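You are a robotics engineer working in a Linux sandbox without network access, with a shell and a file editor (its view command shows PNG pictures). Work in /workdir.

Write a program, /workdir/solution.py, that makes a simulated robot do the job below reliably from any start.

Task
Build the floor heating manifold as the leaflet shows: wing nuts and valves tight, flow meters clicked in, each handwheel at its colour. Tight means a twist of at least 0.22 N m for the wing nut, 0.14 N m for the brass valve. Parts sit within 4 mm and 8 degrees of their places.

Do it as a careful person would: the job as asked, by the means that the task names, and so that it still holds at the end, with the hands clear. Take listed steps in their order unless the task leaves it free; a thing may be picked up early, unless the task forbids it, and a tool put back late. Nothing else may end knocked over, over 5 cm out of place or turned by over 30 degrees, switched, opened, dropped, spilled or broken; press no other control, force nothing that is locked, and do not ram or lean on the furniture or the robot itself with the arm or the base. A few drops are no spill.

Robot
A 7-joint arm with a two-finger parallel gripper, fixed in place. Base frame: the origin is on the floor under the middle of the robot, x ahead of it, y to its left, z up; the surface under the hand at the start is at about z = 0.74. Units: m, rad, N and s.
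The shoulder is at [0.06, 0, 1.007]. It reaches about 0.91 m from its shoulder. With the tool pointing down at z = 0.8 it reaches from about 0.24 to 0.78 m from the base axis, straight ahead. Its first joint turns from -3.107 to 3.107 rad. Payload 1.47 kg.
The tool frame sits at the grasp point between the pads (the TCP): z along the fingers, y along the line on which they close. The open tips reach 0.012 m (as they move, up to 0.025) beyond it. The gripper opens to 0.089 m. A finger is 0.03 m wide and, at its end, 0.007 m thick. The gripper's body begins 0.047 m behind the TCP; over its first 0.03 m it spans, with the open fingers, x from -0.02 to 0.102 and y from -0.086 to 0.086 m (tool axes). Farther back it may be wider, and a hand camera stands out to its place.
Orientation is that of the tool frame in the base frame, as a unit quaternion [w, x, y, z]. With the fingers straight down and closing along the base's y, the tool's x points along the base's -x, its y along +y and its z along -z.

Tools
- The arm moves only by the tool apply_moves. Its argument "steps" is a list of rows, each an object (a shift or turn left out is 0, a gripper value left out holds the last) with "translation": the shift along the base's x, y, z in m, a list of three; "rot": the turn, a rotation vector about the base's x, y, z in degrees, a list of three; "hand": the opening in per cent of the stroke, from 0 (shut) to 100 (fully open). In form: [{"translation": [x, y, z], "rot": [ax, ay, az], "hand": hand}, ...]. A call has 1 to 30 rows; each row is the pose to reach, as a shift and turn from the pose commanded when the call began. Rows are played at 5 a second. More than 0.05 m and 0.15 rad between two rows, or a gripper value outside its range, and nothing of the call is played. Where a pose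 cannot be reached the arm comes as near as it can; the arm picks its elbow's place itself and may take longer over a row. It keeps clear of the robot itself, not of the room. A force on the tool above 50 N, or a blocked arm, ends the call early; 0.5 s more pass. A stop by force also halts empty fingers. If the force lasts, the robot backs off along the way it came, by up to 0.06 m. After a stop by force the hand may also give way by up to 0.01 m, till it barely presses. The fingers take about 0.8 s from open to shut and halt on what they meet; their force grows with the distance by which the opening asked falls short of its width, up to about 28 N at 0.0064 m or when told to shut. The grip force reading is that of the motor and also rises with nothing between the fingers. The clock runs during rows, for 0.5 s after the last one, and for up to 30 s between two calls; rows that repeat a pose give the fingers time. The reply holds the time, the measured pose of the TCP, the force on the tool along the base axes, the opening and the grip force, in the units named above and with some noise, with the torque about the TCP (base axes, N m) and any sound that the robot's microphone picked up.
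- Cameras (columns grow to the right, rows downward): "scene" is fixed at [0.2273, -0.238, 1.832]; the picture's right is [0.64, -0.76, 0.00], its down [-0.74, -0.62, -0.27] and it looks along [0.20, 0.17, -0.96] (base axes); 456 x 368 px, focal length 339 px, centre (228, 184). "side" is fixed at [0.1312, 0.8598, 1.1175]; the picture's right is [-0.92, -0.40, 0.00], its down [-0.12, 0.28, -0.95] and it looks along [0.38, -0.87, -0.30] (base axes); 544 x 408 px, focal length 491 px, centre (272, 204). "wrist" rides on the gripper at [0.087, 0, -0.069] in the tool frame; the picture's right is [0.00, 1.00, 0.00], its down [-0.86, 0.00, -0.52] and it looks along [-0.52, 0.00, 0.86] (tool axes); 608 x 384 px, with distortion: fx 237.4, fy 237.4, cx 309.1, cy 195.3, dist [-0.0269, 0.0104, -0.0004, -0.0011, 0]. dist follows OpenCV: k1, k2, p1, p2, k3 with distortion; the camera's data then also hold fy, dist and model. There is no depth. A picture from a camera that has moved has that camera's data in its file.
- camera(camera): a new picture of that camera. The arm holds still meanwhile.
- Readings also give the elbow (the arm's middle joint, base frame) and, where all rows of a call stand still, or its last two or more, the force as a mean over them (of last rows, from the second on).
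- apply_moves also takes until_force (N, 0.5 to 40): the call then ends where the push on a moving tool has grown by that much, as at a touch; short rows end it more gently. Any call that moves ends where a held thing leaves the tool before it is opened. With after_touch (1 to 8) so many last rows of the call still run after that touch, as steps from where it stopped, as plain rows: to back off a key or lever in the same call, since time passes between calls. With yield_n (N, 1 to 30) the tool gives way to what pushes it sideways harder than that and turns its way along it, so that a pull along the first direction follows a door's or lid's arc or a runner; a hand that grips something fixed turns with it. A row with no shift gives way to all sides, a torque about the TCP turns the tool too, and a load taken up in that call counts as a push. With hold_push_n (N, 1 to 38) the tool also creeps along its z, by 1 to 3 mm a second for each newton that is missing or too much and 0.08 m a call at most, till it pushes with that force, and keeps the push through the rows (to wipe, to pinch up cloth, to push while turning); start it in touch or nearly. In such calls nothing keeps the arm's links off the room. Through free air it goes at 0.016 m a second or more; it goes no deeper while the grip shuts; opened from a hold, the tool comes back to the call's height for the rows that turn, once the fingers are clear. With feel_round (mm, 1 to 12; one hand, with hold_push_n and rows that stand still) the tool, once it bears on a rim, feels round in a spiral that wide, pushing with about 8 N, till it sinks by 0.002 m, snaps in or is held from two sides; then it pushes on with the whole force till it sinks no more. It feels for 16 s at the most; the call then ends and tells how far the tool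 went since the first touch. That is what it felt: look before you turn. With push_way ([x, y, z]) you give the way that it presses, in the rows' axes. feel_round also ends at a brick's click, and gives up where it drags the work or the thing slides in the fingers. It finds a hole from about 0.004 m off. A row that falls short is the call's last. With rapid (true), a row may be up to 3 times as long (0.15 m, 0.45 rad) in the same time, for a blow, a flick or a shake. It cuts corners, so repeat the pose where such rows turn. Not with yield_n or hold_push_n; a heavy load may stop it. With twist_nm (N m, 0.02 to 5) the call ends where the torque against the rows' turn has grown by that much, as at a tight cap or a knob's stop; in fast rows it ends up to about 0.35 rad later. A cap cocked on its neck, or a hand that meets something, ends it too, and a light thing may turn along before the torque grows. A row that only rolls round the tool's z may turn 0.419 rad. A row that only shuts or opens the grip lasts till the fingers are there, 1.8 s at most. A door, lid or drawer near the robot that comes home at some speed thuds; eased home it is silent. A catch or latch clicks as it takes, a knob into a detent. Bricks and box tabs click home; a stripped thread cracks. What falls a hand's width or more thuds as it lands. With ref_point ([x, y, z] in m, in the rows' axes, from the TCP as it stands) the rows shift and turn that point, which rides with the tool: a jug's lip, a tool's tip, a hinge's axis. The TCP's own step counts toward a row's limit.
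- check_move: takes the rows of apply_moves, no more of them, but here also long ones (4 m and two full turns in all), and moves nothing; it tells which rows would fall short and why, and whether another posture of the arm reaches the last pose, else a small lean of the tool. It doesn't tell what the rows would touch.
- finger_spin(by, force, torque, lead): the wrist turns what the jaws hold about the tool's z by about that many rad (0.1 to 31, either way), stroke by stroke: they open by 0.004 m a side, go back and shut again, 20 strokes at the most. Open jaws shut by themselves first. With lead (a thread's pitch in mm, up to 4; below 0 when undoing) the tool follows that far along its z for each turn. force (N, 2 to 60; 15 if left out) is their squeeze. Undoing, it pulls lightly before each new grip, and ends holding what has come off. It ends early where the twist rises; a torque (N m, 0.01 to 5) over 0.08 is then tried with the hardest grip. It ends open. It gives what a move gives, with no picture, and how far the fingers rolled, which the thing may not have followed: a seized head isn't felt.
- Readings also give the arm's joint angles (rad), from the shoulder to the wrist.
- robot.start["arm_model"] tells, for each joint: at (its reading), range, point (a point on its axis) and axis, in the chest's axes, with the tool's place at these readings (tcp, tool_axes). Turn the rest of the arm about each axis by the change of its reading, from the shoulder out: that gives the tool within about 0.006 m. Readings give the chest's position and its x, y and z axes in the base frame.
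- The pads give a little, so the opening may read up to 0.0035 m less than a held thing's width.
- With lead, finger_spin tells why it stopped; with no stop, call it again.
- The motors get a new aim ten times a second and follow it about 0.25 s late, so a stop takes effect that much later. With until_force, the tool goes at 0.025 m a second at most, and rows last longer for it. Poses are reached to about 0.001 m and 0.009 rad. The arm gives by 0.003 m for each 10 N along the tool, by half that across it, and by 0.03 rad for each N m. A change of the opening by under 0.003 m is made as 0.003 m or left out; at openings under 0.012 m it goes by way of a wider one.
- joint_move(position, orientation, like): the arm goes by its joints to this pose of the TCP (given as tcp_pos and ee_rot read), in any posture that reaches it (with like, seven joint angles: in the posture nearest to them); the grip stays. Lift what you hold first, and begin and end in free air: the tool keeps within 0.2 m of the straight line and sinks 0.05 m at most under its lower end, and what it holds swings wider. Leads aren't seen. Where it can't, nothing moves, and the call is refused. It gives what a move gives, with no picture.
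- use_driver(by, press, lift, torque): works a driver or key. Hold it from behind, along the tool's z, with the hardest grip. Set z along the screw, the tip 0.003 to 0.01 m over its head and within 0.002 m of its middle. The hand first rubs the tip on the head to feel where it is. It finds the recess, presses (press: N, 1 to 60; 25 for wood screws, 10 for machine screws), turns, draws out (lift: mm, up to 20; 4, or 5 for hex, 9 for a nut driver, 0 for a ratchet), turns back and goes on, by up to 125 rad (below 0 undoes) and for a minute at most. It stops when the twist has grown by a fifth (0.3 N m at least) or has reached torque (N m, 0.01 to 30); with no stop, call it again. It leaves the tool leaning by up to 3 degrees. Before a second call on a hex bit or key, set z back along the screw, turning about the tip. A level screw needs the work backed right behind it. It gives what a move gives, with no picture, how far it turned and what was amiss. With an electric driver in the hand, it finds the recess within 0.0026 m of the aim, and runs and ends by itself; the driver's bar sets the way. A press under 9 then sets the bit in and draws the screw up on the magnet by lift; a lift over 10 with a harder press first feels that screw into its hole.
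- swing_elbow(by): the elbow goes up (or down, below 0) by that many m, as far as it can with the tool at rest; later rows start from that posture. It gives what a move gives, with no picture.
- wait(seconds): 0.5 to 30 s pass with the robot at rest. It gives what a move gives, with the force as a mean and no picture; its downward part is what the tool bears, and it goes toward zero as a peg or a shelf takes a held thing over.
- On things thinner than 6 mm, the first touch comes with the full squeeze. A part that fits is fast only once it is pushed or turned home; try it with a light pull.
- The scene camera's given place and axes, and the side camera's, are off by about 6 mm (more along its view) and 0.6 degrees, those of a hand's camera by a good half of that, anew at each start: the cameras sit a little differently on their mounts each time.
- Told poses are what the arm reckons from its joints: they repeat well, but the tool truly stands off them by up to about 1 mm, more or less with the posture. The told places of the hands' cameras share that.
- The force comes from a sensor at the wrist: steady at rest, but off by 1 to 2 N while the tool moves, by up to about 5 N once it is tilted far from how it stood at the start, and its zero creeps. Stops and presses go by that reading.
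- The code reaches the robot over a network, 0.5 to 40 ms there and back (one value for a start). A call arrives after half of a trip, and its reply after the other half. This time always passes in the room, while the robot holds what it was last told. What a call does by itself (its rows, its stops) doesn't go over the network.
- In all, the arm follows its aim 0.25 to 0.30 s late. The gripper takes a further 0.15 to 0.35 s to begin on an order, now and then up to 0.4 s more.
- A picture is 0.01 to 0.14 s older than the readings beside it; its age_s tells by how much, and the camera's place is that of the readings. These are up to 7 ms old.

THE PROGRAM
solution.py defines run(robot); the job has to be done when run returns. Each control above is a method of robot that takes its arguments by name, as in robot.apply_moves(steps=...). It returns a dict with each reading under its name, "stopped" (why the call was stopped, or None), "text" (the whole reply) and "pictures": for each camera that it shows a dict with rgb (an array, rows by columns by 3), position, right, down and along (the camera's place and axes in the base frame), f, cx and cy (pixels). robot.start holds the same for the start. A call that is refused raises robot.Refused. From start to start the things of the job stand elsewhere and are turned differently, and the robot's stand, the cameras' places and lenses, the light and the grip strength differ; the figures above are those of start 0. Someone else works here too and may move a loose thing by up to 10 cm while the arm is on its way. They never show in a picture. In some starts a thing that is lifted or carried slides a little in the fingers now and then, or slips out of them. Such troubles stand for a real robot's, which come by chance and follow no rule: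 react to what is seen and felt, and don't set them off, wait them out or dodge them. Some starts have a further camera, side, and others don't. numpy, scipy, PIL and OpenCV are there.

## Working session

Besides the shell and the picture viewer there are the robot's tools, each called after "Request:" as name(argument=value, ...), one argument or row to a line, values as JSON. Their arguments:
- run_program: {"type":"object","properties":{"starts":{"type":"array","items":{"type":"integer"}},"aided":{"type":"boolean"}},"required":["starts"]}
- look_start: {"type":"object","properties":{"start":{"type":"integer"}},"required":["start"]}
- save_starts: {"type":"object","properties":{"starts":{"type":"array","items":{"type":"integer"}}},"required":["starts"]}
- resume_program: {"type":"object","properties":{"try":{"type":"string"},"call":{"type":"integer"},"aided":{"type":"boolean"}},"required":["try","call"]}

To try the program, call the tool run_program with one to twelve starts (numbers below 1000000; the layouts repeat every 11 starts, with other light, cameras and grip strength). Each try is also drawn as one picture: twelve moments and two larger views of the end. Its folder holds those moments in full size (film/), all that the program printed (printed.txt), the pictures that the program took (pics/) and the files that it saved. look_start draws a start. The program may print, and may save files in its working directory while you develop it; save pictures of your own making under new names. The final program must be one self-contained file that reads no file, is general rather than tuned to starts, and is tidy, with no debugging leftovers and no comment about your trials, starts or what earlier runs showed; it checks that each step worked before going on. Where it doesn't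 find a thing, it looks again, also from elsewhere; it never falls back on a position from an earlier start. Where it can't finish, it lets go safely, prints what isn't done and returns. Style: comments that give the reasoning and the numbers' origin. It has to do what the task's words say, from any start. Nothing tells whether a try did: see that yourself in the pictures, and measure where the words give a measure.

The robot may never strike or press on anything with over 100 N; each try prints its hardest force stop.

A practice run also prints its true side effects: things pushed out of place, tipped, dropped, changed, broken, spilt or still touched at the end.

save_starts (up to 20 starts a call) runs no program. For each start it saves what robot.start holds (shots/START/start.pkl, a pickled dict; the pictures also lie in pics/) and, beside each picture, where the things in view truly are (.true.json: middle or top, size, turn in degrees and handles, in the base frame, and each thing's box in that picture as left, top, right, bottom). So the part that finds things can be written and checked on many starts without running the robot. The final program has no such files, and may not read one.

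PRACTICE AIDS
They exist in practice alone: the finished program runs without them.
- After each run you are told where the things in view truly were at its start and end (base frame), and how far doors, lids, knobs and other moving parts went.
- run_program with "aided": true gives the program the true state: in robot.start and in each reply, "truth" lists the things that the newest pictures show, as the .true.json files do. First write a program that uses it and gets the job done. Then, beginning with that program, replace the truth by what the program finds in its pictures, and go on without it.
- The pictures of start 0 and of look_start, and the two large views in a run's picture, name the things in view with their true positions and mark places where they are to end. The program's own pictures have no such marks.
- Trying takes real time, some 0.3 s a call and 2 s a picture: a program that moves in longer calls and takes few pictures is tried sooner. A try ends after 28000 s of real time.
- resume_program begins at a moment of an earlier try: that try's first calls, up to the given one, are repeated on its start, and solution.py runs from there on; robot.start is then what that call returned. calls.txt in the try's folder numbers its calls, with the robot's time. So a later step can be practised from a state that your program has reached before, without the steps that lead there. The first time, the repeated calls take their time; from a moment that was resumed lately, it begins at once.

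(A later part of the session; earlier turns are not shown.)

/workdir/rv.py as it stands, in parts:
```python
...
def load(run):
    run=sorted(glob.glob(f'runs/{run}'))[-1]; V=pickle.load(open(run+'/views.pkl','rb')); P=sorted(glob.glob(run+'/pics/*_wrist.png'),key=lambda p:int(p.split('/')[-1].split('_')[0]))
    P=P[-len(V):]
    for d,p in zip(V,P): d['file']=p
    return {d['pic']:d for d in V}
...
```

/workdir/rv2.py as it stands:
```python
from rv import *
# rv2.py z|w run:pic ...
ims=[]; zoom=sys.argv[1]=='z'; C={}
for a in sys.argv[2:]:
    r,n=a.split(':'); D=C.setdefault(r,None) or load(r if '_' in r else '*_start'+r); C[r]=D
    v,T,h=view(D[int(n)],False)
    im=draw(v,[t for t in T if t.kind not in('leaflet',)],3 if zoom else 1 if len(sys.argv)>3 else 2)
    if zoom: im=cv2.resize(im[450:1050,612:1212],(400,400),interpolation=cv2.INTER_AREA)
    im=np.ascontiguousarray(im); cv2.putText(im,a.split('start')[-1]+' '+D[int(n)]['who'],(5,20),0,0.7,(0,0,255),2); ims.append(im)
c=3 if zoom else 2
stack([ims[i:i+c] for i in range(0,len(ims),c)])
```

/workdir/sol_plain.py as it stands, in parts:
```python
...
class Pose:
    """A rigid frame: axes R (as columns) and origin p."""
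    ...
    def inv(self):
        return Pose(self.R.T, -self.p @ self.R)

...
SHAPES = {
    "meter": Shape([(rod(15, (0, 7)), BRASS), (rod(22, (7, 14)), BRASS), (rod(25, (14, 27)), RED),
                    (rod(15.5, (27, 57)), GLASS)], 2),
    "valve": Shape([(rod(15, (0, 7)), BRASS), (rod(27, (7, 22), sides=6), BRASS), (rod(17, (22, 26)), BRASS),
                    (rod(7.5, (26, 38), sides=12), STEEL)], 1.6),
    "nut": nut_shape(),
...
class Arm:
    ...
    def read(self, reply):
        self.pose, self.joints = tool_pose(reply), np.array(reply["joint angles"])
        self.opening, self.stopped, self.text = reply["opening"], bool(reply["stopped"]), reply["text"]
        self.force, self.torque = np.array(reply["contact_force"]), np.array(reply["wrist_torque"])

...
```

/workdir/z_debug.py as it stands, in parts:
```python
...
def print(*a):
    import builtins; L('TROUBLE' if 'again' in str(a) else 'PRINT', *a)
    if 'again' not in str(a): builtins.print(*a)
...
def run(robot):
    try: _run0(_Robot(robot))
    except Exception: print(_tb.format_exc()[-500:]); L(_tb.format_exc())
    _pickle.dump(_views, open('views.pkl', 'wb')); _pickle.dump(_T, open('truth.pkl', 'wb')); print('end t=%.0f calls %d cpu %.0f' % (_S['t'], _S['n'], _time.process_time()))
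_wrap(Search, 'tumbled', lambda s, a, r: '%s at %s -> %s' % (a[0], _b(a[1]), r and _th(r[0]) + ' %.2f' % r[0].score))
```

Request:
run_program(
  starts=[162,163,164,165,166,167,168,169,170,171,172],
)

```text
start 162: the program ran to its end; ended at 1469 s after 913 calls; force stops 0; side effects: none; picture: runs/032_start162/film.png
truly, at the start (base frame, m): blue return bar middle [0.167, 0.536, 0.762], turned 56.0 degrees; red supply bar middle [0.125, 0.723, 0.762], turned 54.0 degrees; clamp strap middle [0.182, 0.328, 0.747], turned -110.0 degrees; clamp strap middle [0.302, 0.2, 0.747], turned -121.0 degrees; yellow handwheel middle [0.607, 0.09, 0.751], turned 66.0 degrees; green handwheel middle [0.445, 0.169, 0.751], turned -51.0 degrees; orange handwheel middle [0.611, -0.011, 0.751], turned -11.0 degrees; purple handwheel middle [0.51, 0.083, 0.751], turned 18.0 degrees; wing nut middle [0.402, 0.134, 0.748], turned 109.0 degrees; wing nut middle [0.44, 0.041, 0.748], turned -90.0 degrees; brass valve middle [0.492, 0.223, 0.751], turned 144.0 degrees; flow meter middle [0.61, 0.312, 0.758], turned 35.0 degrees; brass valve middle [0.543, 0.165, 0.751], turned 23.0 degrees; flow meter middle [0.61, 0.252, 0.777], turned -45.0 degrees; brass valve middle [0.606, 0.172, 0.768], turned -45.0 degrees; flow meter middle [0.693, 0.286, 0.752], turned -96.0 degrees
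truly, at the end (base frame, m): blue return bar middle [0.297, 0.365, 0.794], turned -45.0 degrees; red supply bar middle [0.372, 0.438, 0.794], turned -45.0 degrees; clamp strap middle [0.431, 0.312, 0.807], turned -45.0 degrees; clamp strap middle [0.256, 0.488, 0.807], turned -46.0 degrees; yellow handwheel middle [0.254, 0.417, 0.847], turned 114.0 degrees; green handwheel middle [0.289, 0.381, 0.847], turned -10.0 degrees; orange handwheel middle [0.325, 0.346, 0.847], turned 42.0 degrees; purple handwheel middle [0.36, 0.31, 0.847], turned 56.0 degrees; wing nut middle [0.255, 0.488, 0.825], turned -27.0 degrees; wing nut middle [0.431, 0.311, 0.825], turned -46.0 degrees; brass valve middle [0.324, 0.346, 0.829], turned -74.0 degrees; flow meter middle [0.363, 0.453, 0.839], turned -44.0 degrees; brass valve middle [0.359, 0.31, 0.829], turned -28.0 degrees; flow meter middle [0.328, 0.489, 0.839], turned 1.0 degrees; brass valve middle [0.253, 0.416, 0.829], turned 102.0 degrees; flow meter middle [0.434, 0.383, 0.839], turned -34.0 degrees
The manifold is complete.
end t=1469 calls 910 cpu 94

start 163: the program ran to its end; ended at 1578 s after 998 calls; force stops 1, the hardest at 50 N; side effects: none; picture: runs/032_start163/film.png
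truly, at the start (base frame, m): blue return bar middle [0.097, 0.666, 0.762], turned 41.0 degrees; red supply bar middle [0.058, 0.809, 0.762], turned -119.0 degrees; clamp strap middle [0.124, 0.441, 0.747], turned 52.0 degrees; clamp strap middle [0.268, 0.3, 0.747], turned 37.0 degrees; yellow handwheel middle [0.48, 0.179, 0.751], turned -67.0 degrees; green handwheel middle [0.403, 0.322, 0.751], turned -157.0 degrees; orange handwheel middle [0.575, 0.162, 0.751], turned 102.0 degrees; purple handwheel middle [0.385, 0.258, 0.751], turned -54.0 degrees; wing nut middle [0.348, 0.204, 0.748], turned -11.0 degrees; wing nut middle [0.403, 0.175, 0.748], turned -151.0 degrees; brass valve middle [0.467, 0.31, 0.751], turned -31.0 degrees; flow meter middle [0.496, 0.551, 0.752], turned 175.0 degrees; brass valve middle [0.532, 0.316, 0.768], turned -45.0 degrees; flow meter middle [0.632, 0.421, 0.752], turned -150.0 degrees; brass valve middle [0.513, 0.264, 0.751], turned 45.0 degrees; flow meter middle [0.613, 0.32, 0.777], turned -45.0 degrees
truly, at the end (base frame, m): blue return bar middle [0.262, 0.472, 0.794], turned -45.0 degrees; red supply bar middle [0.336, 0.545, 0.794], turned -45.0 degrees; clamp strap middle [0.219, 0.595, 0.807], turned -45.0 degrees; clamp strap middle [0.396, 0.417, 0.807], turned -45.0 degrees; yellow handwheel middle [0.217, 0.523, 0.847], turned -17.0 degrees; green handwheel middle [0.253, 0.487, 0.847], turned -38.0 degrees; orange handwheel middle [0.289, 0.452, 0.847], turned 139.0 degrees; purple handwheel middle [0.324, 0.417, 0.847], turned -36.0 degrees; wing nut middle [0.219, 0.594, 0.825], turned -24.0 degrees; wing nut middle [0.396, 0.417, 0.825], turned -46.0 degrees; brass valve middle [0.289, 0.452,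 0.829], turned -23.0 degrees; flow meter middle [0.398, 0.489, 0.839], turned -46.0 degrees; brass valve middle [0.218, 0.522, 0.829], turned 120.0 degrees; flow meter middle [0.363, 0.525, 0.839], turned -35.0 degrees; brass valve middle [0.324, 0.416, 0.829], turned -6.0 degrees; flow meter middle [0.292, 0.595, 0.839], turned -18.0 degrees
The manifold is complete.
end t=1578 calls 995 cpu 106

start 164: the program ran to its end; ended at 1539 s after 964 calls; force stops 0; side effects: none; picture: runs/032_start164/film.png
truly, at the start (base frame, m): blue return bar middle [0.17, 0.548, 0.762], turned -143.0 degrees; red supply bar middle [0.061, 0.702, 0.762], turned 22.0 degrees; clamp strap middle [0.169, 0.343, 0.747], turned -153.0 degrees; clamp strap middle [0.303, 0.174, 0.747], turned 15.0 degrees; yellow handwheel middle [0.498, 0.046, 0.751], turned -119.0 degrees; green handwheel middle [0.434, 0.221, 0.751], turned -141.0 degrees; orange handwheel middle [0.591, -0.045, 0.751], turned -119.0 degrees; purple handwheel middle [0.516, 0.158, 0.751], turned -35.0 degrees; wing nut middle [0.474, 0.109, 0.748], turned -38.0 degrees; wing nut middle [0.406, 0.081, 0.748], turned -27.0 degrees; brass valve middle [0.525, 0.245, 0.768], turned -43.0 degrees; flow meter middle [0.561, 0.403, 0.752], turned -88.0 degrees; brass valve middle [0.564, 0.208, 0.768], turned -43.0 degrees; flow meter middle [0.655, 0.265, 0.752], turned 7.0 degrees; brass valve middle [0.603, 0.171, 0.768], turned -43.0 degrees; flow meter middle [0.762, 0.253, 0.752], turned 109.0 degrees
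truly, at the end (base frame, m): blue return bar middle [0.296, 0.366, 0.794], turned -45.0 degrees; red supply bar middle [0.37, 0.439, 0.794], turned -45.0 degrees; clamp strap middle [0.253, 0.488, 0.807], turned 135.0 degrees; clamp strap middle [0.431, 0.312, 0.807], turned -45.0 degrees; yellow handwheel middle [0.252, 0.417, 0.847], turned -74.0 degrees; green handwheel middle [0.287, 0.381, 0.847], turned -46.0 degrees; orange handwheel middle [0.323, 0.346, 0.847], turned -61.0 degrees; purple handwheel middle [0.358, 0.311, 0.847], turned -15.0 degrees; wing nut middle [0.431, 0.311, 0.825], turned 133.0 degrees; wing nut middle [0.255, 0.488, 0.825], turned 124.0 degrees; brass valve middle [0.252, 0.417, 0.829], turned 118.0 degrees; flow meter middle [0.326, 0.49, 0.839], turned -24.0 degrees; brass valve middle [0.323, 0.346, 0.829], turned 113.0 degrees; flow meter middle [0.362, 0.455, 0.839], turned -77.0 degrees; brass valve middle [0.287, 0.381, 0.829], turned 95.0 degrees; flow meter middle [0.432, 0.384, 0.839], turned -44.0 degrees
The manifold is complete.
end t=1539 calls 960 cpu 115

start 165: the program ran to its end; ended at 1589 s after 1032 calls; force stops 0; side effects: none; picture: runs/032_start165/film.png
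truly, at the start (base frame, m): blue return bar middle [0.506, 0.29, 0.762], turned 3.0 degrees; red supply bar middle [0.475, 0.394, 0.762], turned -7.0 degrees; clamp strap middle [0.284, 0.1, 0.747], turned -15.0 degrees; clamp strap middle [0.265, -0.299, 0.747], turned -165.0 degrees; yellow handwheel middle [0.432, -0.374, 0.751], turned -159.0 degrees; green handwheel middle [0.344, -0.171, 0.751], turned -70.0 degrees; orange handwheel middle [0.364, -0.453, 0.751], turned -133.0 degrees; purple handwheel middle [0.418, -0.239, 0.751], turned 17.0 degrees; wing nut middle [0.331, -0.078, 0.748], turned -165.0 degrees; wing nut middle [0.347, -0.299, 0.748], turned -7.0 degrees; brass valve middle [0.462, -0.194, 0.751], turned 147.0 degrees; flow meter middle [0.641, -0.147, 0.752], turned -41.0 degrees; brass valve middle [0.5, -0.257, 0.768], turned -90.0 degrees; flow meter middle [0.56, -0.257, 0.777], turned -90.0 degrees; brass valve middle [0.5, -0.311, 0.768], turned -90.0 degrees; flow meter middle [0.74, -0.225, 0.752], turned -7.0 degrees
truly, at the end (base frame, m): blue return bar middle [0.418, 0.047, 0.794], turned -90.0 degrees; red supply bar middle [0.522, 0.047, 0.794], turned -90.0 degrees; clamp strap middle [0.476, -0.085, 0.807], turned -90.0 degrees; clamp strap middle [0.474, 0.165, 0.807], turned -90.0 degrees; yellow handwheel middle [0.423, 0.114, 0.847], turned -92.0 degrees; green handwheel middle [0.423, 0.064, 0.847], turned -29.0 degrees; orange handwheel middle [0.423, 0.014, 0.847], turned -73.0 degrees; purple handwheel middle [0.423, -0.036, 0.847], turned 39.0 degrees; wing nut middle [0.475, -0.085, 0.825], turned 35.0 degrees; wing nut middle [0.475, 0.165, 0.825], turned 115.0 degrees; brass valve middle [0.423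, -0.036, 0.829], turned 110.0 degrees; flow meter middle [0.527, 0.064, 0.839], turned 101.0 degrees; brass valve middle [0.423, 0.114, 0.829], turned 56.0 degrees; flow meter middle [0.527, 0.114, 0.839], turned -42.0 degrees; brass valve middle [0.423, 0.064, 0.829], turned 50.0 degrees; flow meter middle [0.527, 0.014, 0.839], turned 125.0 degrees
The manifold is complete.
end t=1589 calls 1024 cpu 120

start 166: the program ran to its end; ended at 1501 s after 918 calls; force stops 0; side effects: none; picture: runs/032_start166/film.png
truly, at the start (base frame, m): blue return bar middle [0.17, 0.593, 0.762], turned 51.0 degrees; red supply bar middle [0.031, 0.766, 0.762], turned -143.0 degrees; clamp strap middle [0.125, 0.365, 0.747], turned 82.0 degrees; clamp strap middle [0.287, 0.224, 0.747], turned 27.0 degrees; yellow handwheel middle [0.447, 0.09, 0.751], turned 125.0 degrees; green handwheel middle [0.374, 0.234, 0.751], turned -154.0 degrees; orange handwheel middle [0.556, 0.116, 0.751], turned 76.0 degrees; purple handwheel middle [0.409, 0.147, 0.751], turned -20.0 degrees; wing nut middle [0.357, 0.098, 0.748], turned -109.0 degrees; wing nut middle [0.398, 0.056, 0.748], turned 141.0 degrees; brass valve middle [0.42, 0.275, 0.751], turned 103.0 degrees; flow meter middle [0.499, 0.472, 0.752], turned 4.0 degrees; brass valve middle [0.532, 0.245, 0.768], turned -45.0 degrees; flow meter middle [0.663, 0.317, 0.752], turned -12.0 degrees; brass valve middle [0.571, 0.207, 0.768], turned -45.0 degrees; flow meter middle [0.613, 0.25, 0.777], turned -45.0 degrees
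truly, at the end (base frame, m): blue return bar middle [0.262, 0.4, 0.794], turned -45.0 degrees; red supply bar middle [0.336, 0.473, 0.794], turned -45.0 degrees; clamp strap middle [0.397, 0.347, 0.807], turned 135.0 degrees; clamp strap middle [0.22, 0.524, 0.807], turned -45.0 degrees; yellow handwheel middle [0.218, 0.451, 0.847], turned -174.0 degrees; green handwheel middle [0.254, 0.416, 0.847], turned 47.0 degrees; orange handwheel middle [0.289, 0.38, 0.847], turned 116.0 degrees; purple handwheel middle [0.324, 0.345, 0.847], turned 3.0 degrees; wing nut middle [0.396, 0.346, 0.825], turned -40.0 degrees; wing nut middle [0.219, 0.523, 0.825], turned -23.0 degrees; brass valve middle [0.324, 0.345, 0.829], turned -126.0 degrees; flow meter middle [0.327, 0.489, 0.839], turned -44.0 degrees; brass valve middle [0.253, 0.416, 0.829], turned 81.0 degrees; flow meter middle [0.363, 0.453, 0.839], turned -26.0 degrees; brass valve middle [0.218, 0.451, 0.829], turned 135.0 degrees; flow meter middle [0.292, 0.524, 0.839], turned -16.0 degrees
The manifold is complete.
end t=1501 calls 916 cpu 131

start 167: the program ran to its end; ended at 1813 s after 1139 calls; force stops 0; side effects: none; picture: runs/032_start167/film.png
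truly, at the start (base frame, m): blue return bar middle [0.212, 0.673, 0.762], turned 45.0 degrees; red supply bar middle [0.044, 0.735, 0.762], turned 36.0 degrees; clamp strap middle [0.173, 0.357, 0.747], turned 48.0 degrees; clamp strap middle [0.331, 0.252, 0.747], turned -154.0 degrees; yellow handwheel middle [0.573, 0.092, 0.751], turned -65.0 degrees; green handwheel middle [0.474, 0.232, 0.751], turned -43.0 degrees; orange handwheel middle [0.665, 0.063, 0.751], turned 60.0 degrees; purple handwheel middle [0.46, 0.112, 0.751], turned 22.0 degrees; wing nut middle [0.437, 0.177, 0.748], turned -156.0 degrees; wing nut middle [0.518, 0.057, 0.748], turned 55.0 degrees; brass valve middle [0.471, 0.266, 0.754], turned 93.0 degrees; flow meter middle [0.544, 0.491, 0.752], turned 106.0 degrees; brass valve middle [0.603, 0.245, 0.768], turned -45.0 degrees; flow meter middle [0.658, 0.343, 0.752], turned -46.0 degrees; brass valve middle [0.602, 0.173, 0.751], turned 28.0 degrees; flow meter middle [0.711, 0.272, 0.759], turned 44.0 degrees
truly, at the end (base frame, m): blue return bar middle [0.332, 0.401, 0.794], turned -45.0 degrees; red supply bar middle [0.405, 0.474, 0.794], turned -45.0 degrees; clamp strap middle [0.289, 0.523, 0.807], turned -45.0 degrees; clamp strap middle [0.467, 0.348, 0.807], turned 135.0 degrees; yellow handwheel middle [0.288, 0.452, 0.847], turned -26.0 degrees; green handwheel middle [0.323, 0.416, 0.847], turned 17.0 degrees; orange handwheel middle [0.359, 0.381, 0.847], turned 103.0 degrees; purple handwheel middle [0.394, 0.346, 0.847], turned 63.0 degrees; wing nut middle [0.467, 0.346, 0.825], turned 116.0 degrees; wing nut middle [0.29, 0.523, 0.825], turned -51.0 degrees; brass valve middle [0.394, 0.346, 0.829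], turned -125.0 degrees; flow meter middle [0.397, 0.49, 0.839], turned 172.0 degrees; brass valve middle [0.288, 0.452, 0.829], turned 76.0 degrees; flow meter middle [0.432, 0.454, 0.839], turned -7.0 degrees; brass valve middle [0.323, 0.416, 0.829], turned -5.0 degrees; flow meter middle [0.361, 0.525, 0.839], turned -38.0 degrees
The manifold is complete.
end t=1812 calls 1135 cpu 149

start 168: the program ran to its end; ended at 1724 s after 1018 calls; force stops 0; side effects: none; picture: runs/032_start168/film.png
truly, at the start (base frame, m): blue return bar middle [0.176, 0.527, 0.762], turned 35.0 degrees; red supply bar middle [0.157, 0.682, 0.762], turned 42.0 degrees; clamp strap middle [0.191, 0.331, 0.747], turned 58.0 degrees; clamp strap middle [0.308, 0.187, 0.747], turned 75.0 degrees; yellow handwheel middle [0.618, 0.046, 0.751], turned -69.0 degrees; green handwheel middle [0.48, 0.132, 0.751], turned -33.0 degrees; orange handwheel middle [0.715, -0.011, 0.751], turned 133.0 degrees; purple handwheel middle [0.529, 0.054, 0.751], turned 16.0 degrees; wing nut middle [0.422, 0.086, 0.748], turned 147.0 degrees; wing nut middle [0.484, -0.003, 0.748], turned -179.0 degrees; brass valve middle [0.545, 0.171, 0.751], turned -142.0 degrees; flow meter middle [0.583, 0.283, 0.752], turned 162.0 degrees; brass valve middle [0.603, 0.175, 0.768], turned -45.0 degrees; flow meter middle [0.742, 0.275, 0.752], turned 150.0 degrees; brass valve middle [0.641, 0.136, 0.768], turned -45.0 degrees; flow meter middle [0.684, 0.179, 0.777], turned -45.0 degrees
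truly, at the end (base frame, m): blue return bar middle [0.333, 0.329, 0.794], turned -45.0 degrees; red supply bar middle [0.406, 0.402, 0.794], turned -45.0 degrees; clamp strap middle [0.468, 0.276, 0.807], turned -45.0 degrees; clamp strap middle [0.29, 0.453, 0.807], turned 135.0 degrees; yellow handwheel middle [0.29, 0.38, 0.847], turned -25.0 degrees; green handwheel middle [0.324, 0.345, 0.847], turned 7.0 degrees; orange handwheel middle [0.36, 0.309, 0.847], turned -176.0 degrees; purple handwheel middle [0.396, 0.273, 0.847], turned 37.0 degrees; wing nut middle [0.29, 0.453, 0.825], turned -80.0 degrees; wing nut middle [0.467, 0.276, 0.825], turned 50.0 degrees; brass valve middle [0.395, 0.273, 0.829], turned -26.0 degrees; flow meter middle [0.469, 0.347, 0.839], turned -49.0 degrees; brass valve middle [0.36, 0.309, 0.829], turned -156.0 degrees; flow meter middle [0.398, 0.418, 0.839], turned -44.0 degrees; brass valve middle [0.324, 0.344, 0.829], turned 116.0 degrees; flow meter middle [0.363, 0.453, 0.839], turned 4.0 degrees
The manifold is complete.
end t=1724 calls 1016 cpu 157

start 169: the program ran to its end; ended at 1730 s after 1082 calls; force stops 0; side effects: none; picture: runs/032_start169/film.png
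truly, at the start (base frame, m): blue return bar middle [0.261, 0.505, 0.762], turned 38.0 degrees; red supply bar middle [0.185, 0.618, 0.762], turned -125.0 degrees; clamp strap middle [0.186, 0.295, 0.747], turned 53.0 degrees; clamp strap middle [0.321, 0.159, 0.747], turned -118.0 degrees; yellow handwheel middle [0.55, 0.024, 0.751], turned -50.0 degrees; green handwheel middle [0.493, 0.14, 0.751], turned 89.0 degrees; orange handwheel middle [0.58, -0.072, 0.751], turned 15.0 degrees; purple handwheel middle [0.532, 0.078, 0.751], turned -47.0 degrees; wing nut middle [0.485, 0.036, 0.748], turned 59.0 degrees; wing nut middle [0.529, -0.035, 0.748], turned 76.0 degrees; brass valve middle [0.573, 0.154, 0.751], turned 47.0 degrees; flow meter middle [0.619, 0.361, 0.752], turned 153.0 degrees; brass valve middle [0.636, 0.09, 0.751], turned -154.0 degrees; flow meter middle [0.681, 0.182, 0.777], turned -45.0 degrees; brass valve middle [0.664, 0.048, 0.751], turned 2.0 degrees; flow meter middle [0.719, 0.144, 0.777], turned -45.0 degrees
truly, at the end (base frame, m): blue return bar middle [0.368, 0.294, 0.794], turned -45.0 degrees; red supply bar middle [0.443, 0.367, 0.794], turned -45.0 degrees; clamp strap middle [0.503, 0.24, 0.807], turned -45.0 degrees; clamp strap middle [0.325, 0.416, 0.807], turned -45.0 degrees; yellow handwheel middle [0.325, 0.345, 0.847], turned 3.0 degrees; green handwheel middle [0.36, 0.31, 0.847], turned -93.0 degrees; orange handwheel middle [0.396, 0.274, 0.847], turned 69.0 degrees; purple handwheel middle [0.431, 0.239, 0.847], turned -31.0 degrees; wing nut middle [0.502, 0.24, 0.825], turned -60.0 degrees; wing nut middle [0.325, 0.417, 0.825], turned -46.0 degrees; brass valve middle [0.324, 0.345, 0.829], turned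 106.0 degrees; flow meter middle [0.47, 0.347, 0.839], turned -54.0 degrees; brass valve middle [0.431, 0.239, 0.829], turned -151.0 degrees; flow meter middle [0.399, 0.418, 0.839], turned -16.0 degrees; brass valve middle [0.36, 0.309, 0.829], turned 114.0 degrees; flow meter middle [0.434, 0.382, 0.839], turned -16.0 degrees
The manifold is complete.
end t=1730 calls 1077 cpu 180

start 170: the program ran to its end; ended at 1574 s after 982 calls; force stops 0; side effects: none; picture: runs/032_start170/film.png
truly, at the start (base frame, m): blue return bar middle [0.285, 0.652, 0.762], turned 44.0 degrees; red supply bar middle [0.275, 0.801, 0.762], turned -126.0 degrees; clamp strap middle [0.221, 0.485, 0.747], turned -42.0 degrees; clamp strap middle [0.436, 0.224, 0.747], turned 39.0 degrees; yellow handwheel middle [0.586, 0.118, 0.751], turned -39.0 degrees; green handwheel middle [0.572, 0.191, 0.751], turned 149.0 degrees; orange handwheel middle [0.66, -0.01, 0.751], turned 15.0 degrees; purple handwheel middle [0.627, 0.16, 0.751], turned -150.0 degrees; wing nut middle [0.538, 0.138, 0.748], turned 34.0 degrees; wing nut middle [0.536, 0.049, 0.748], turned 88.0 degrees; brass valve middle [0.606, 0.237, 0.751], turned 44.0 degrees; flow meter middle [0.667, 0.364, 0.752], turned -175.0 degrees; brass valve middle [0.674, 0.245, 0.768], turned -45.0 degrees; flow meter middle [0.716, 0.288, 0.777], turned -45.0 degrees; brass valve middle [0.698, 0.137, 0.751], turned 51.0 degrees; flow meter middle [0.754, 0.25, 0.777], turned -45.0 degrees
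truly, at the end (base frame, m): blue return bar middle [0.403, 0.401, 0.794], turned -45.0 degrees; red supply bar middle [0.477, 0.474, 0.794], turned -45.0 degrees; clamp strap middle [0.538, 0.347, 0.807], turned -44.0 degrees; clamp strap middle [0.361, 0.524, 0.807], turned 135.0 degrees; yellow handwheel middle [0.359, 0.452, 0.847], turned 10.0 degrees; green handwheel middle [0.394, 0.416, 0.847], turned -168.0 degrees; orange handwheel middle [0.43, 0.381, 0.847], turned 57.0 degrees; purple handwheel middle [0.465, 0.346, 0.847], turned -130.0 degrees; wing nut middle [0.537, 0.346, 0.825], turned 77.0 degrees; wing nut middle [0.361, 0.523, 0.825], turned -71.0 degrees; brass valve middle [0.43, 0.381, 0.829], turned -5.0 degrees; flow meter middle [0.539, 0.419, 0.839], turned -47.0 degrees; brass valve middle [0.359, 0.452, 0.829], turned 85.0 degrees; flow meter middle [0.433, 0.525, 0.839], turned -17.0 degrees; brass valve middle [0.394, 0.416, 0.829], turned -5.0 degrees; flow meter middle [0.468, 0.49, 0.839], turned 67.0 degrees
The manifold is complete.
end t=1574 calls 979 cpu 130

start 171: the program ran to its end; ended at 2152 s after 1158 calls; force stops 0; side effects: hm valve1 on the floor; picture: runs/032_start171/film.png
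truly, at the start (base frame, m): blue return bar middle [0.229, 0.619, 0.762], turned 44.0 degrees; red supply bar middle [0.083, 0.652, 0.762], turned 44.0 degrees; clamp strap middle [0.163, 0.371, 0.747], turned -157.0 degrees; clamp strap middle [0.338, 0.21, 0.747], turned -143.0 degrees; yellow handwheel middle [0.516, -0.012, 0.751], turned 92.0 degrees; green handwheel middle [0.438, 0.141, 0.751], turned -75.0 degrees; orange handwheel middle [0.558, 0.068, 0.751], turned -142.0 degrees; purple handwheel middle [0.532, 0.156, 0.751], turned -59.0 degrees; wing nut middle [0.333, 0.108, 0.748], turned -170.0 degrees; wing nut middle [0.464, 0.065, 0.748], turned 91.0 degrees; brass valve middle [0.497, 0.194, 0.751], turned 135.0 degrees; flow meter middle [0.555, 0.417, 0.752], turned -113.0 degrees; brass valve middle [0.603, 0.175, 0.768], turned -45.0 degrees; flow meter middle [0.646, 0.217, 0.777], turned -45.0 degrees; brass valve middle [0.602, 0.106, 0.751], turned 171.0 degrees; flow meter middle [0.646, 0.301, 0.752], turned -124.0 degrees
truly, at the end (base frame, m): blue return bar middle [0.333, 0.33, 0.794], turned -45.0 degrees; red supply bar middle [0.406, 0.403, 0.794], turned -45.0 degrees; clamp strap middle [0.29, 0.452, 0.807], turned 135.0 degrees; clamp strap middle [0.467, 0.276, 0.807], turned 135.0 degrees; yellow handwheel middle [0.516, -0.012, 0.751], turned 92.0 degrees; green handwheel middle [0.438, 0.141, 0.751], turned -75.0 degrees; orange handwheel middle [0.558, 0.068, 0.751], turned -142.0 degrees; purple handwheel middle [0.532, 0.156, 0.751], turned -59.0 degrees; wing nut middle [0.29, 0.453, 0.825], turned -46.0 degrees; wing nut middle [0.467, 0.276, 0.825], turned -40.0 degrees; brass valve middle [0.502, -0.636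, 0.011], turned 31.0 degrees; flow meter middle [0.398, 0.419, 0.839], turned -25.0 degrees; brass valve middle [0.289, 0.381, 0.829], turned 114.0 degrees; flow meter middle [0.362, 0.454, 0.839], turned 3.0 degrees; brass valve middle [0.359, 0.31, 0.829], turned -128.0 degrees; flow meter middle [0.433, 0.383, 0.839], turned -16.0 degrees
Giving up: a valve could not be built in.
Not built in: 1 x yellow wheel, 1 x green wheel, 1 x orange wheel, 1 x purple wheel, 1 x valve.
end t=2152 calls 1154 cpu 563

start 172: the program ran to its end; ended at 1561 s after 1008 calls; force stops 0; side effects: none; picture: runs/032_start172/film.png
truly, at the start (base frame, m): blue return bar middle [0.135, 0.572, 0.762], turned 45.0 degrees; red supply bar middle [0.056, 0.636, 0.762], turned -133.0 degrees; clamp strap middle [0.114, 0.342, 0.747], turned -144.0 degrees; clamp strap middle [0.328, 0.218, 0.747], turned -129.0 degrees; yellow handwheel middle [0.511, 0.065, 0.751], turned -164.0 degrees; green handwheel middle [0.441, 0.219, 0.751], turned -6.0 degrees; orange handwheel middle [0.564, -0.038, 0.751], turned -5.0 degrees; purple handwheel middle [0.425, 0.145, 0.751], turned 88.0 degrees; wing nut middle [0.413, 0.061, 0.748], turned -145.0 degrees; wing nut middle [0.517, 0.001, 0.748], turned -130.0 degrees; brass valve middle [0.474, 0.265, 0.752], turned -45.0 degrees; flow meter middle [0.614, 0.36, 0.752], turned -122.0 degrees; brass valve middle [0.568, 0.21, 0.768], turned -45.0 degrees; flow meter middle [0.7, 0.356, 0.752], turned -127.0 degrees; brass valve middle [0.606, 0.172, 0.768], turned -45.0 degrees; flow meter middle [0.693, 0.272, 0.752], turned -63.0 degrees
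truly, at the end (base frame, m): blue return bar middle [0.297, 0.365, 0.794], turned -45.0 degrees; red supply bar middle [0.37, 0.439, 0.794], turned -45.0 degrees; clamp strap middle [0.254, 0.487, 0.807], turned 135.0 degrees; clamp strap middle [0.431, 0.312, 0.807], turned -45.0 degrees; yellow handwheel middle [0.253, 0.416, 0.847], turned -106.0 degrees; green handwheel middle [0.288, 0.381, 0.847], turned 96.0 degrees; orange handwheel middle [0.324, 0.346, 0.847], turned 55.0 degrees; purple handwheel middle [0.36, 0.31, 0.847], turned 111.0 degrees; wing nut middle [0.255, 0.488, 0.825], turned -65.0 degrees; wing nut middle [0.431, 0.311, 0.825], turned -45.0 degrees; brass valve middle [0.359, 0.31, 0.829], turned -5.0 degrees; flow meter middle [0.397, 0.42, 0.839], turned -36.0 degrees; brass valve middle [0.288, 0.381, 0.829], turned 75.0 degrees; flow meter middle [0.362, 0.455, 0.839], turned -36.0 degrees; brass valve middle [0.253, 0.416, 0.829], turned 115.0 degrees; flow meter middle [0.432, 0.384, 0.839], turned -26.0 degrees
The manifold is complete.
end t=1562 calls 1003 cpu 114
```

```bash
cd /workdir && python3 ls.py 032 | cut -c1-330
```

```text
032_start162 b2/1 b2/1 s2/1 s2/4 n2/3 n3/1 m1/1 m2/1 m2/1 m2/1 v1/1 v2/1 v2/1 v2/1 w1/1 w1/1 w1/2 w1/1
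032_start163 b2/1 b2/1 s2/1 s2/1 n2/1 n3/8 m1/1 m2/1 m2/1 m3/1 v1/1 v2/1 v2/1 <#793 valve: the hand was stopped on its way> v4/1 w1/1 w1/1 w1/1 w1/1
032_start164 b2/1 b2/1 s2/1 s2/1 n2/4 n2/2 m2/2 m2/1 m3/4 m3/1 v1/1 v1/1 v1/1 v2/1 w1/1 w1/1 w1/1 w1/1
032_start165 b2/1 b2/1 s2/1 s2/1 n2/1 n3/1 m1/1 <#366 meter: it is not where it was> m3/1 m3/1 m3/1 v1/1 v1/1 v3/1 v3/1 w1/1 w1/1 w1/2 w1/1
032_start166 b2/1 b2/1 s2/1 s2/1 n2/1 n2/1 m1/1 m2/1 m3/1 m3/1 v1/1 v1/1 v2/1 v3/1 w1/1 w2/1 w1/1 w1/1
032_start167 b2/1 b2/1 s2/1 <#95 strap: it is not in the fingers as it should be> s3/1 n2/1 n2/3 m2/1 <#455 meter: the hand was stopped on its way> m4/1 <#527 meter: the arm falls short> <#546 meter: the hand was stopped on its way> m5/1 m3/1 v1/1 v2/2 v3/1 v2/1 w1/1 w1/1 w1/1 w1/1
032_start168 b2/1 b2/1 <#77 strap: the hand was stopped on its way> s3/1 s2/1 n2/1 n2/1 m1/1 m3/1 <#479 meter: it is not where it was> m5/1 m3/1 v1/1 v1/1 v1/3 v3/1 w1/1 w1/2 w1/1 w1/2
032_start169 b2/1 b2/1 s2/1 s2/1 n2/1 n2/1 m1/1 m1/1 m2/1 m2/1 <#503 valve: it is not where it was> v5/2 v3/1 v4/1 v2/1 w1/3 w2/1 w1/3 w1/2
032_start170 b2/1 b2/1 s2/5 s2/1 n2/1 n2/1 m1/3 m2/1 m3/1 m2/1 v1/1 v2/2 v2/1 v3/1 w1/1 w1/1 w1/1 w1/1
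032_start171 b2/1 <#55 blue bar: the hand was stopped on its way> b3/1 s2/1 s3/1 <#144 nut: it is not where it was> n3/1 <#266 nut: the hand was stopped on its way> n2/1 m1/1 m2/1 m2/1 m3/1 v1/1 <#683 valve: the hand was stopped on its way> v6/1 v2/1 <#868 valve: none is in reach> <938> <1021> <1089> <1154> <#1154 install a valv
032_start172 b2/1 b2/1 s2/1 s2/1 n2/1 n2/1 m2/1 m2/1 m2/1 m3/4 v1/1 v1/1 v3/1 v3/1 w1/1 w1/1 w1/1 w1/1
```

```bash
cd /workdir && python3 ls.py 032_start171 662 790 | cut -c1-170; python3 ls.py 032_start171 'valve.*(True|False|TROUBLE|DONE)|^update' | cut -c1-200 | tail -22
```

```text
#669 pic 96 load_has_slid
load_has_slid False 0.89 0.93 0.95 (0.1s)
#670 t1070 put_down<advance {force: 3} [460.2 -146.8 24.5] q7 -2.46 F [-0.2 -0.8 -0.5] Tz -0.01 o 26.5 STOP
#671 t1072 fingers<release<put_down [460.2 -146.8 24.5] q7 -2.46 F [-0.2 -0.7 -0.7] Tz -0.01 o 41.3
#672 t1073 reach<release<put_down [486.9 -178.9 45.6] q7 -2.43 F [0.0 -0.7 -0.8] Tz 0.01 o 41.3
best valve [450.3 -134.9 19.0] tilt 0 cost 0.0 w 23.4 open 37.4 build (0.1s)
#673 t1075 fingers<pick<advance [486.8 -178.8 45.6] q7 -2.44 F [0.1 -0.9 -1.0] Tz 0.04 o 37.3
#677 pic 97 confirm
confirm valve [450.3 -134.3 19.0] tilt 0 True score 0.85 seen 1.00 (0.1s)
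best valve [450.3 -134.3 19.0] tilt 0 cost 0.0 w 23.4 open 37.4 build (0.0s)
#678 t1083 reach<pick<advance [450.7 -134.6 64.7] q7 -0.03 F [0.3 0.2 -1.1] Tz 0.01 o 37.3
#679 t1085 reach<pick<advance {force: 6} [450.0 -134.1 34.6] q7 -0.01 F [0.3 0.1 -1.1] Tz 0.02 o 37.3
#680 t1087 fingers<pick<advance [450.0 -134.1 34.7] q7 -0.01 F [0.2 0.2 -1.2] Tz 0.02 o 23.2
#681 pic 98 grasp_is_off
grasp_is_off False 0.48 (0.1s)
#682 t1088 pick<advance [450.2 -134.4 59.6] q7 -0.02 F [0.0 0.2 -2.2] Tz 0.02 o 23.2
#683 t1090 reach<travel [450.0 -134.3 170.4] [-0.1 0.3 0.0 1.8 -0.0 1.0 -0.0] F [0.1 0.2 -1.4] Tz 0.02 o 0.0 STOP heard: thud / stopped in row 5: the 
TROUBLE valve: the hand was stopped on its way
#684 t1091 let_go [449.7 -134.5 201.0] q7 -0.02 F [0.2 -0.1 -1.2] Tz 0.02 o 0.0 heard: thud, thud
#685 t1093 fingers<search [449.7 -134.5 200.8] q7 -0.02 F [0.1 -0.1 -1.4] Tz 0.02 o 88.8
#687 pic 99 gaze
#689 pic 100 gaze
#691 pic 101 gaze
update missing {valve: 1}; valve [385.4 -21.2 11.7] tilt 90 0.69; valve [340.6 -25.4 11.7] tilt 90 0.63 (3.4s)
#693 pic 102 gaze
#695 pic 103 gaze
#697 pic 104 gaze
#699 pic 105 gaze
#701 pic 106 gaze
update missing {}; valve [385.4 -21.2 11.7] tilt 90 0.69; valve [340.5 -25.5 11.7] tilt 90 0.63; valve [86.2 -31.8 23.7] tilt 90 0.52 (7.4s)
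best valve [385.4 -21.2 11.7] tilt 90 cost 27.5 w 38.0 open 44.0 lay (14.6s)
#702 t1140 fingers<pick<advance [142.3 82.2 256.2] q7 0.01 F [0.3 -0.4 -0.6] Tz 0.06 o 44.0
#705 pic 107 confirm
confirm valve [386.0 -21.1 11.7] tilt 90 True score 0.65 seen 1.00 (0.1s)
best valve [386.0 -21.1 11.7] tilt 90 cost 27.1 w 38.0 open 44.0 lay (2.9s)
#706 t1148 reach<pick<advance [380.3 -41.2 58.7] q7 1.30 F [0.3 -0.6 -0.7] Tz 0.08 o 44.0
#707 t1149 reach<pick<advance {force: 6} [385.1 -25.3 33.9] q7 1.22 F [0.5 -0.6 -0.3] Tz 0.08 o 44.0
#708 t1152 fingers<pick<advance [385.1 -25.4 34.0] q7 1.22 F [0.6 -0.4 -0.2] Tz 0.09 o 38.3
#709 pic 108 grasp_is_off
grasp_is_off False 0.72 (0.1s)
#710 t1153 pick<advance [384.1 -25.7 58.3] q7 1.37 F [0.4 -0.7 -1.5] Tz 0.09 o 38.3
#711 pic 109 load_has_slid
load_has_slid False 0.68 0.80 0.82 (0.1s)
resting_place [450.0 -135.0 11.7] tilt 90 (0.1s)
#715 pic 110 load_has_slid
... 61 more
171: 701 update missing {}; valve [385.4 -21.2 11.7] tilt 90 0.69; valve [340.5 -25.5 11.7] tilt 90 0.63; valve [86.2 -31.8 23.7] tilt 90 0.52 (7.4s)
171: 705 confirm valve [386.0 -21.1 11.7] tilt 90 True score 0.65 seen 1.00 (0.1s)
171: 723 confirm valve [467.9 -141.1 11.7] tilt 90 True score 0.85 seen 1.00 (0.1s)
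171: 757 confirm valve [450.5 -134.0 19.0] tilt 0 True score 0.84 seen 1.00 (0.1s)
171: 806 confirm valve [341.2 -25.8 11.7] tilt 90 True score 0.87 seen 1.00 (0.1s)
171: 824 confirm valve [450.6 -134.5 19.0] tilt 0 True score 0.84 seen 1.00 (0.1s)
171: 877 update missing {valve: 1}
171: 887 update missing {valve: 1}
171: 910 update missing {valve: 1}
171: 920 update missing {valve: 1}
171: 947 update missing {valve: 1}
171: 957 update missing {valve: 1}
171: 984 update missing {valve: 1}
171: 1012 update missing {valve: 1}
171: 1030 update missing {valve: 1}
171: 1040 update missing {valve: 1}
171: 1062 update missing {valve: 1}
171: 1081 update missing {valve: 1}
171: 1097 update missing {valve: 1}
171: 1107 update missing {valve: 1}
171: 1135 update missing {valve: 1}
171: 1154 update missing {valve: 1}
```

```bash
cd /workdir && cat x19.py; python3 x19.py | tail -50 | cut -c1-170; python3 rv2.py w 032_start171:99 032_start171:100 032_start171:104 032_start171:105
```

```text
import glob,re,collections
C=collections.Counter(); K=collections.Counter(); runs=0; lifts=0
for f in sorted(glob.glob('runs/01[6-9]_*/log.txt')+glob.glob('runs/02[025-9]_*/log.txt')):
    L=open(f).read().split('\n'); runs+=1; kind=None; t0=None; held=False
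    for i,l in enumerate(L):
        if l.startswith('best ') and 'None' not in l: kind=l.split()[1]; purpose=l.split()[-2]
        m=re.match(r'\s+#(\d+) t(\d+) (\S+).*?\[(\S+) (\S+) (\S+)\].* o (\S+)',l)
        if not m: continue
        who,o,t=m.group(3),float(m.group(7)),int(m.group(2))
        if who.startswith('fingers<pick') and i+1<len(L) and 'swing' not in L[i+1] and 'reach<' not in L[i+1]:
            if o>2: held=True; t0=t; lifts+=1; prev=None
        elif who.startswith('fingers'): held=False
        elif held and o<2:
            held=False; C[who.split('<')[0]+'<'+who.split('<')[1]]+=1; K[kind]+=1; print(f[5:17],kind,purpose,'+%ds'%(t-t0),who[:22],m.group(4),m.group(5),m.group(6))
print(runs,lifts,C,K)
016_start7/l strap 68.0] +3s reach<travel<fasten -121.4 -202.0 140.6
019_start101 valve stand +3s reach<travel<put_down 205.8 -36.2 137.7
019_start101 valve stand +2s pick<install<build -292.2 -115.1 55.5
019_start103 valve stand +2s pick<install<build 386.7 -58.7 55.7
019_start106 strap build +2s pick<install<build -326.3 -51.1 55.8
019_start110 nut lay +1s pick<install<build 118.9 -144.2 53.0
020_start115 valve build +3s reach<travel<fasten 293.2 26.2 199.3
020_start115 valve build +5s swing<travel<fasten 209.7 31.2 202.8
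020_start117 meter stand +3s reach<travel<put_down 283.9 218.2 169.8
020_start117 valve lay +3s reach<travel<put_down 195.0 -2.4 110.4
020_start117 valve stand +4s reach<travel<put_down 221.5 -62.2 139.8
020_start121 valve build +1s pick<advance<install 298.1 26.6 70.1
022_start122 meter stand +4s reach<travel<put_down 505.4 -87.5 199.7
022_start129 meter build +5s swing<travel<fasten 50.8 71.5 170.0
022_start129 valve build +2s pick<advance<install 575.1 -134.2 60.1
022_start130 valve stand +4s reach<travel<put_down 252.4 -28.9 169.8
025_start125 valve lay +2s pick<advance<install 235.4 -17.0 51.8
025_start131 valve build +3s reach<travel<fasten 237.6 18.8 163.8
025_start131 valve build +7s swing<travel<fasten 162.5 41.6 191.7
025_start131 valve build +2s pick<advance<install 551.0 -10.1 59.6
025_start135 blue build +3s reach<travel<fasten -261.3 -18.5 169.0
025_start135 blue build +6s reach<travel<fasten -0.1 -51.3 158.1
025_start136 valve build +2s pick<advance<install 449.8 -83.0 62.1
025_start137 meter stand +2s pick<advance<install 192.4 129.8 56.4
025_start139 valve build +3s pick<advance<install 292.0 25.0 71.4
026_start134 strap build +4s reach<_reach<travel 598.9 -136.0 139.2
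027_start132 blue build +3s reach<travel<fasten -255.0 39.8 170.8
027_start136 strap lay +1s pick<advance<_install -104.2 -180.9 54.8
027_start137 strap build +2s pick<advance<install -124.7 0.2 114.6
028_start141 strap build +3s reach<travel<fasten 117.0 -174.3 139.4
028_start141 valve build +2s pick<advance<install 524.4 -133.3 59.7
028_start142 meter stand +2s reach<travel<put_down 153.9 156.3 64.2
028_start146 valve build +3s reach<travel<fasten 401.2 25.7 200.2
028_start146 valve build +3s pick<advance<install 452.2 -135.1 62.8
028_start149 strap stand +3s reach<travel<put_down 127.8 -143.5 140.9
029_start153 blue build +3s reach<_reach<travel -223.3 -26.0 154.3
77 1651 Counter({'reach<travel': 16, 'pick<advance': 11, 'pick<install': 4, 'swing<travel': 3, 'reach<_reach': 2}) Counter({'valve': 19, 'strap': 7, 'meter': 5, 'blue': 4
```

View /workdir/v/a.png

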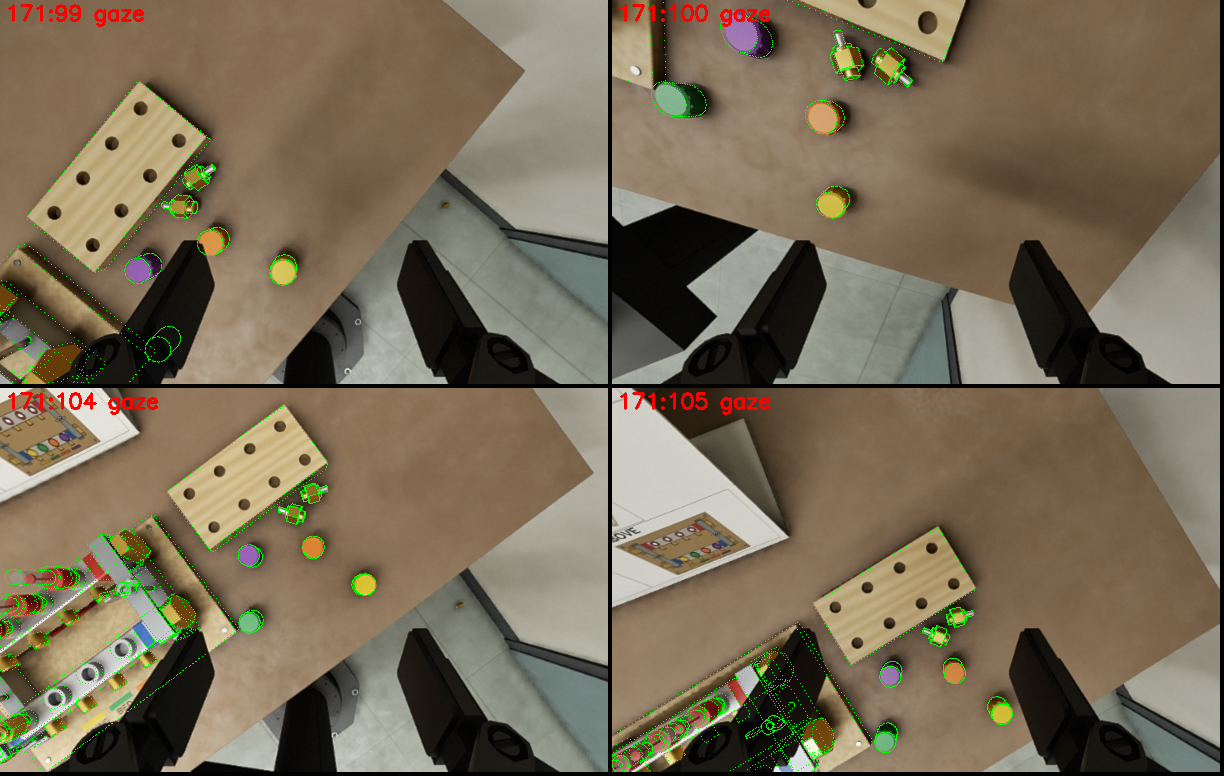

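```bash
cd /workdir && cat > x29.py <<'E'
import glob,re,pickle,numpy as np
from sol_plain import *
out=[]
for f in sorted(glob.glob('runs/0[123]*_start*/log.txt')):
    try: V=pickle.load(open(f.replace('log.txt','views.pkl'),'rb'))
    except Exception: continue
    if not V or 'things' not in V[0]: continue
    L=open(f).read().split('\n'); kind=None; held=False; inj=False
    for i,l in enumerate(L):
        if l.startswith('best ') and 'None' not in l: kind=l.split()[1]
        if l.startswith('INJECT'): inj=True
        m=re.match(r'\s+#(\d+) t(\d+) (\S+).*?\[(\S+) (\S+) (\S+)\].* o (\S+)',l)
        if not m: continue
        who,o,n=m.group(3),float(m.group(7)),int(m.group(1))
        if who.startswith('fingers<pick') and i+1<len(L) and 'swing' not in L[i+1] and 'reach<' not in L[i+1]:
            held=o>2; inj=False
        elif who.startswith('fingers') and not inj: held=False
        elif held and o<2:
            held=False
            if kind not in('valve','meter'): continue
            p=np.array([float(m.group(k)) for k in (4,5,6)])
            before=[v for v in V if v['n']<n][-1]; b=Pose(*before['things'][0][1:3]).inv()
            old=[b(Pose(R,q)(SHAPES[k].middle))*1000 for k,R,q,lo,h in before['things'] if k==kind and not h]
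            new=None
            for v in [v for v in V if v['n']>n and v['who'] in('confirm','_confirm','wrapped')][:1]+[v for v in V if v['n']>n][:40]:
                c=[b(Pose(R,q)(SHAPES[k].middle))*1000 for k,R,q,lo,h in v['things'] if k==kind and lo and not h]
                c=[x for x in c if all(norm(x-y)>14 for y in old)]
                if c and v['who']!='gaze' and len([1 for t in v['things'] if t[0]==kind])==4: new=c[0]; break
            out.append((kind,inj,p[2],None if new is None else norm((new-p)[:2])))
for k in('valve','meter'):
  for inj in (False,True):
    for lo,hi in((0,90),(90,155),(155,300)):
        d=[o[3] for o in out if o[0]==k and o[1]==inj and lo<o[2]<=hi]
        print(k,'inj' if inj else 'real',lo,hi,sorted(int(x) for x in d if x is not None),'lost',sum(x is None for x in d))
E
OMP_NUM_THREADS=1 python3 x29.py
```

```text
valve real 0 90 [0, 1, 8, 11, 27, 32, 43, 48, 584] lost 1
valve real 90 155 [25, 35, 62, 68] lost 1
valve real 155 300 [11, 24, 25, 46, 75, 76, 377] lost 0
valve inj 0 90 [] lost 0
valve inj 90 155 [67, 72, 93, 149, 274] lost 4
valve inj 155 300 [23, 47, 63, 74, 80, 133, 185] lost 4
meter real 0 90 [5, 11] lost 0
meter real 90 155 [] lost 0
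meter real 155 300 [12, 88, 95, 142, 160] lost 0
meter inj 0 90 [] lost 0
meter inj 90 155 [39, 60, 73, 75, 122, 135, 175] lost 3
meter inj 155 300 [0, 1, 8, 10, 34, 40, 46, 52, 57, 84, 86, 102, 124, 133, 134, 136, 143, 146, 152, 191, 253] lost 1
```

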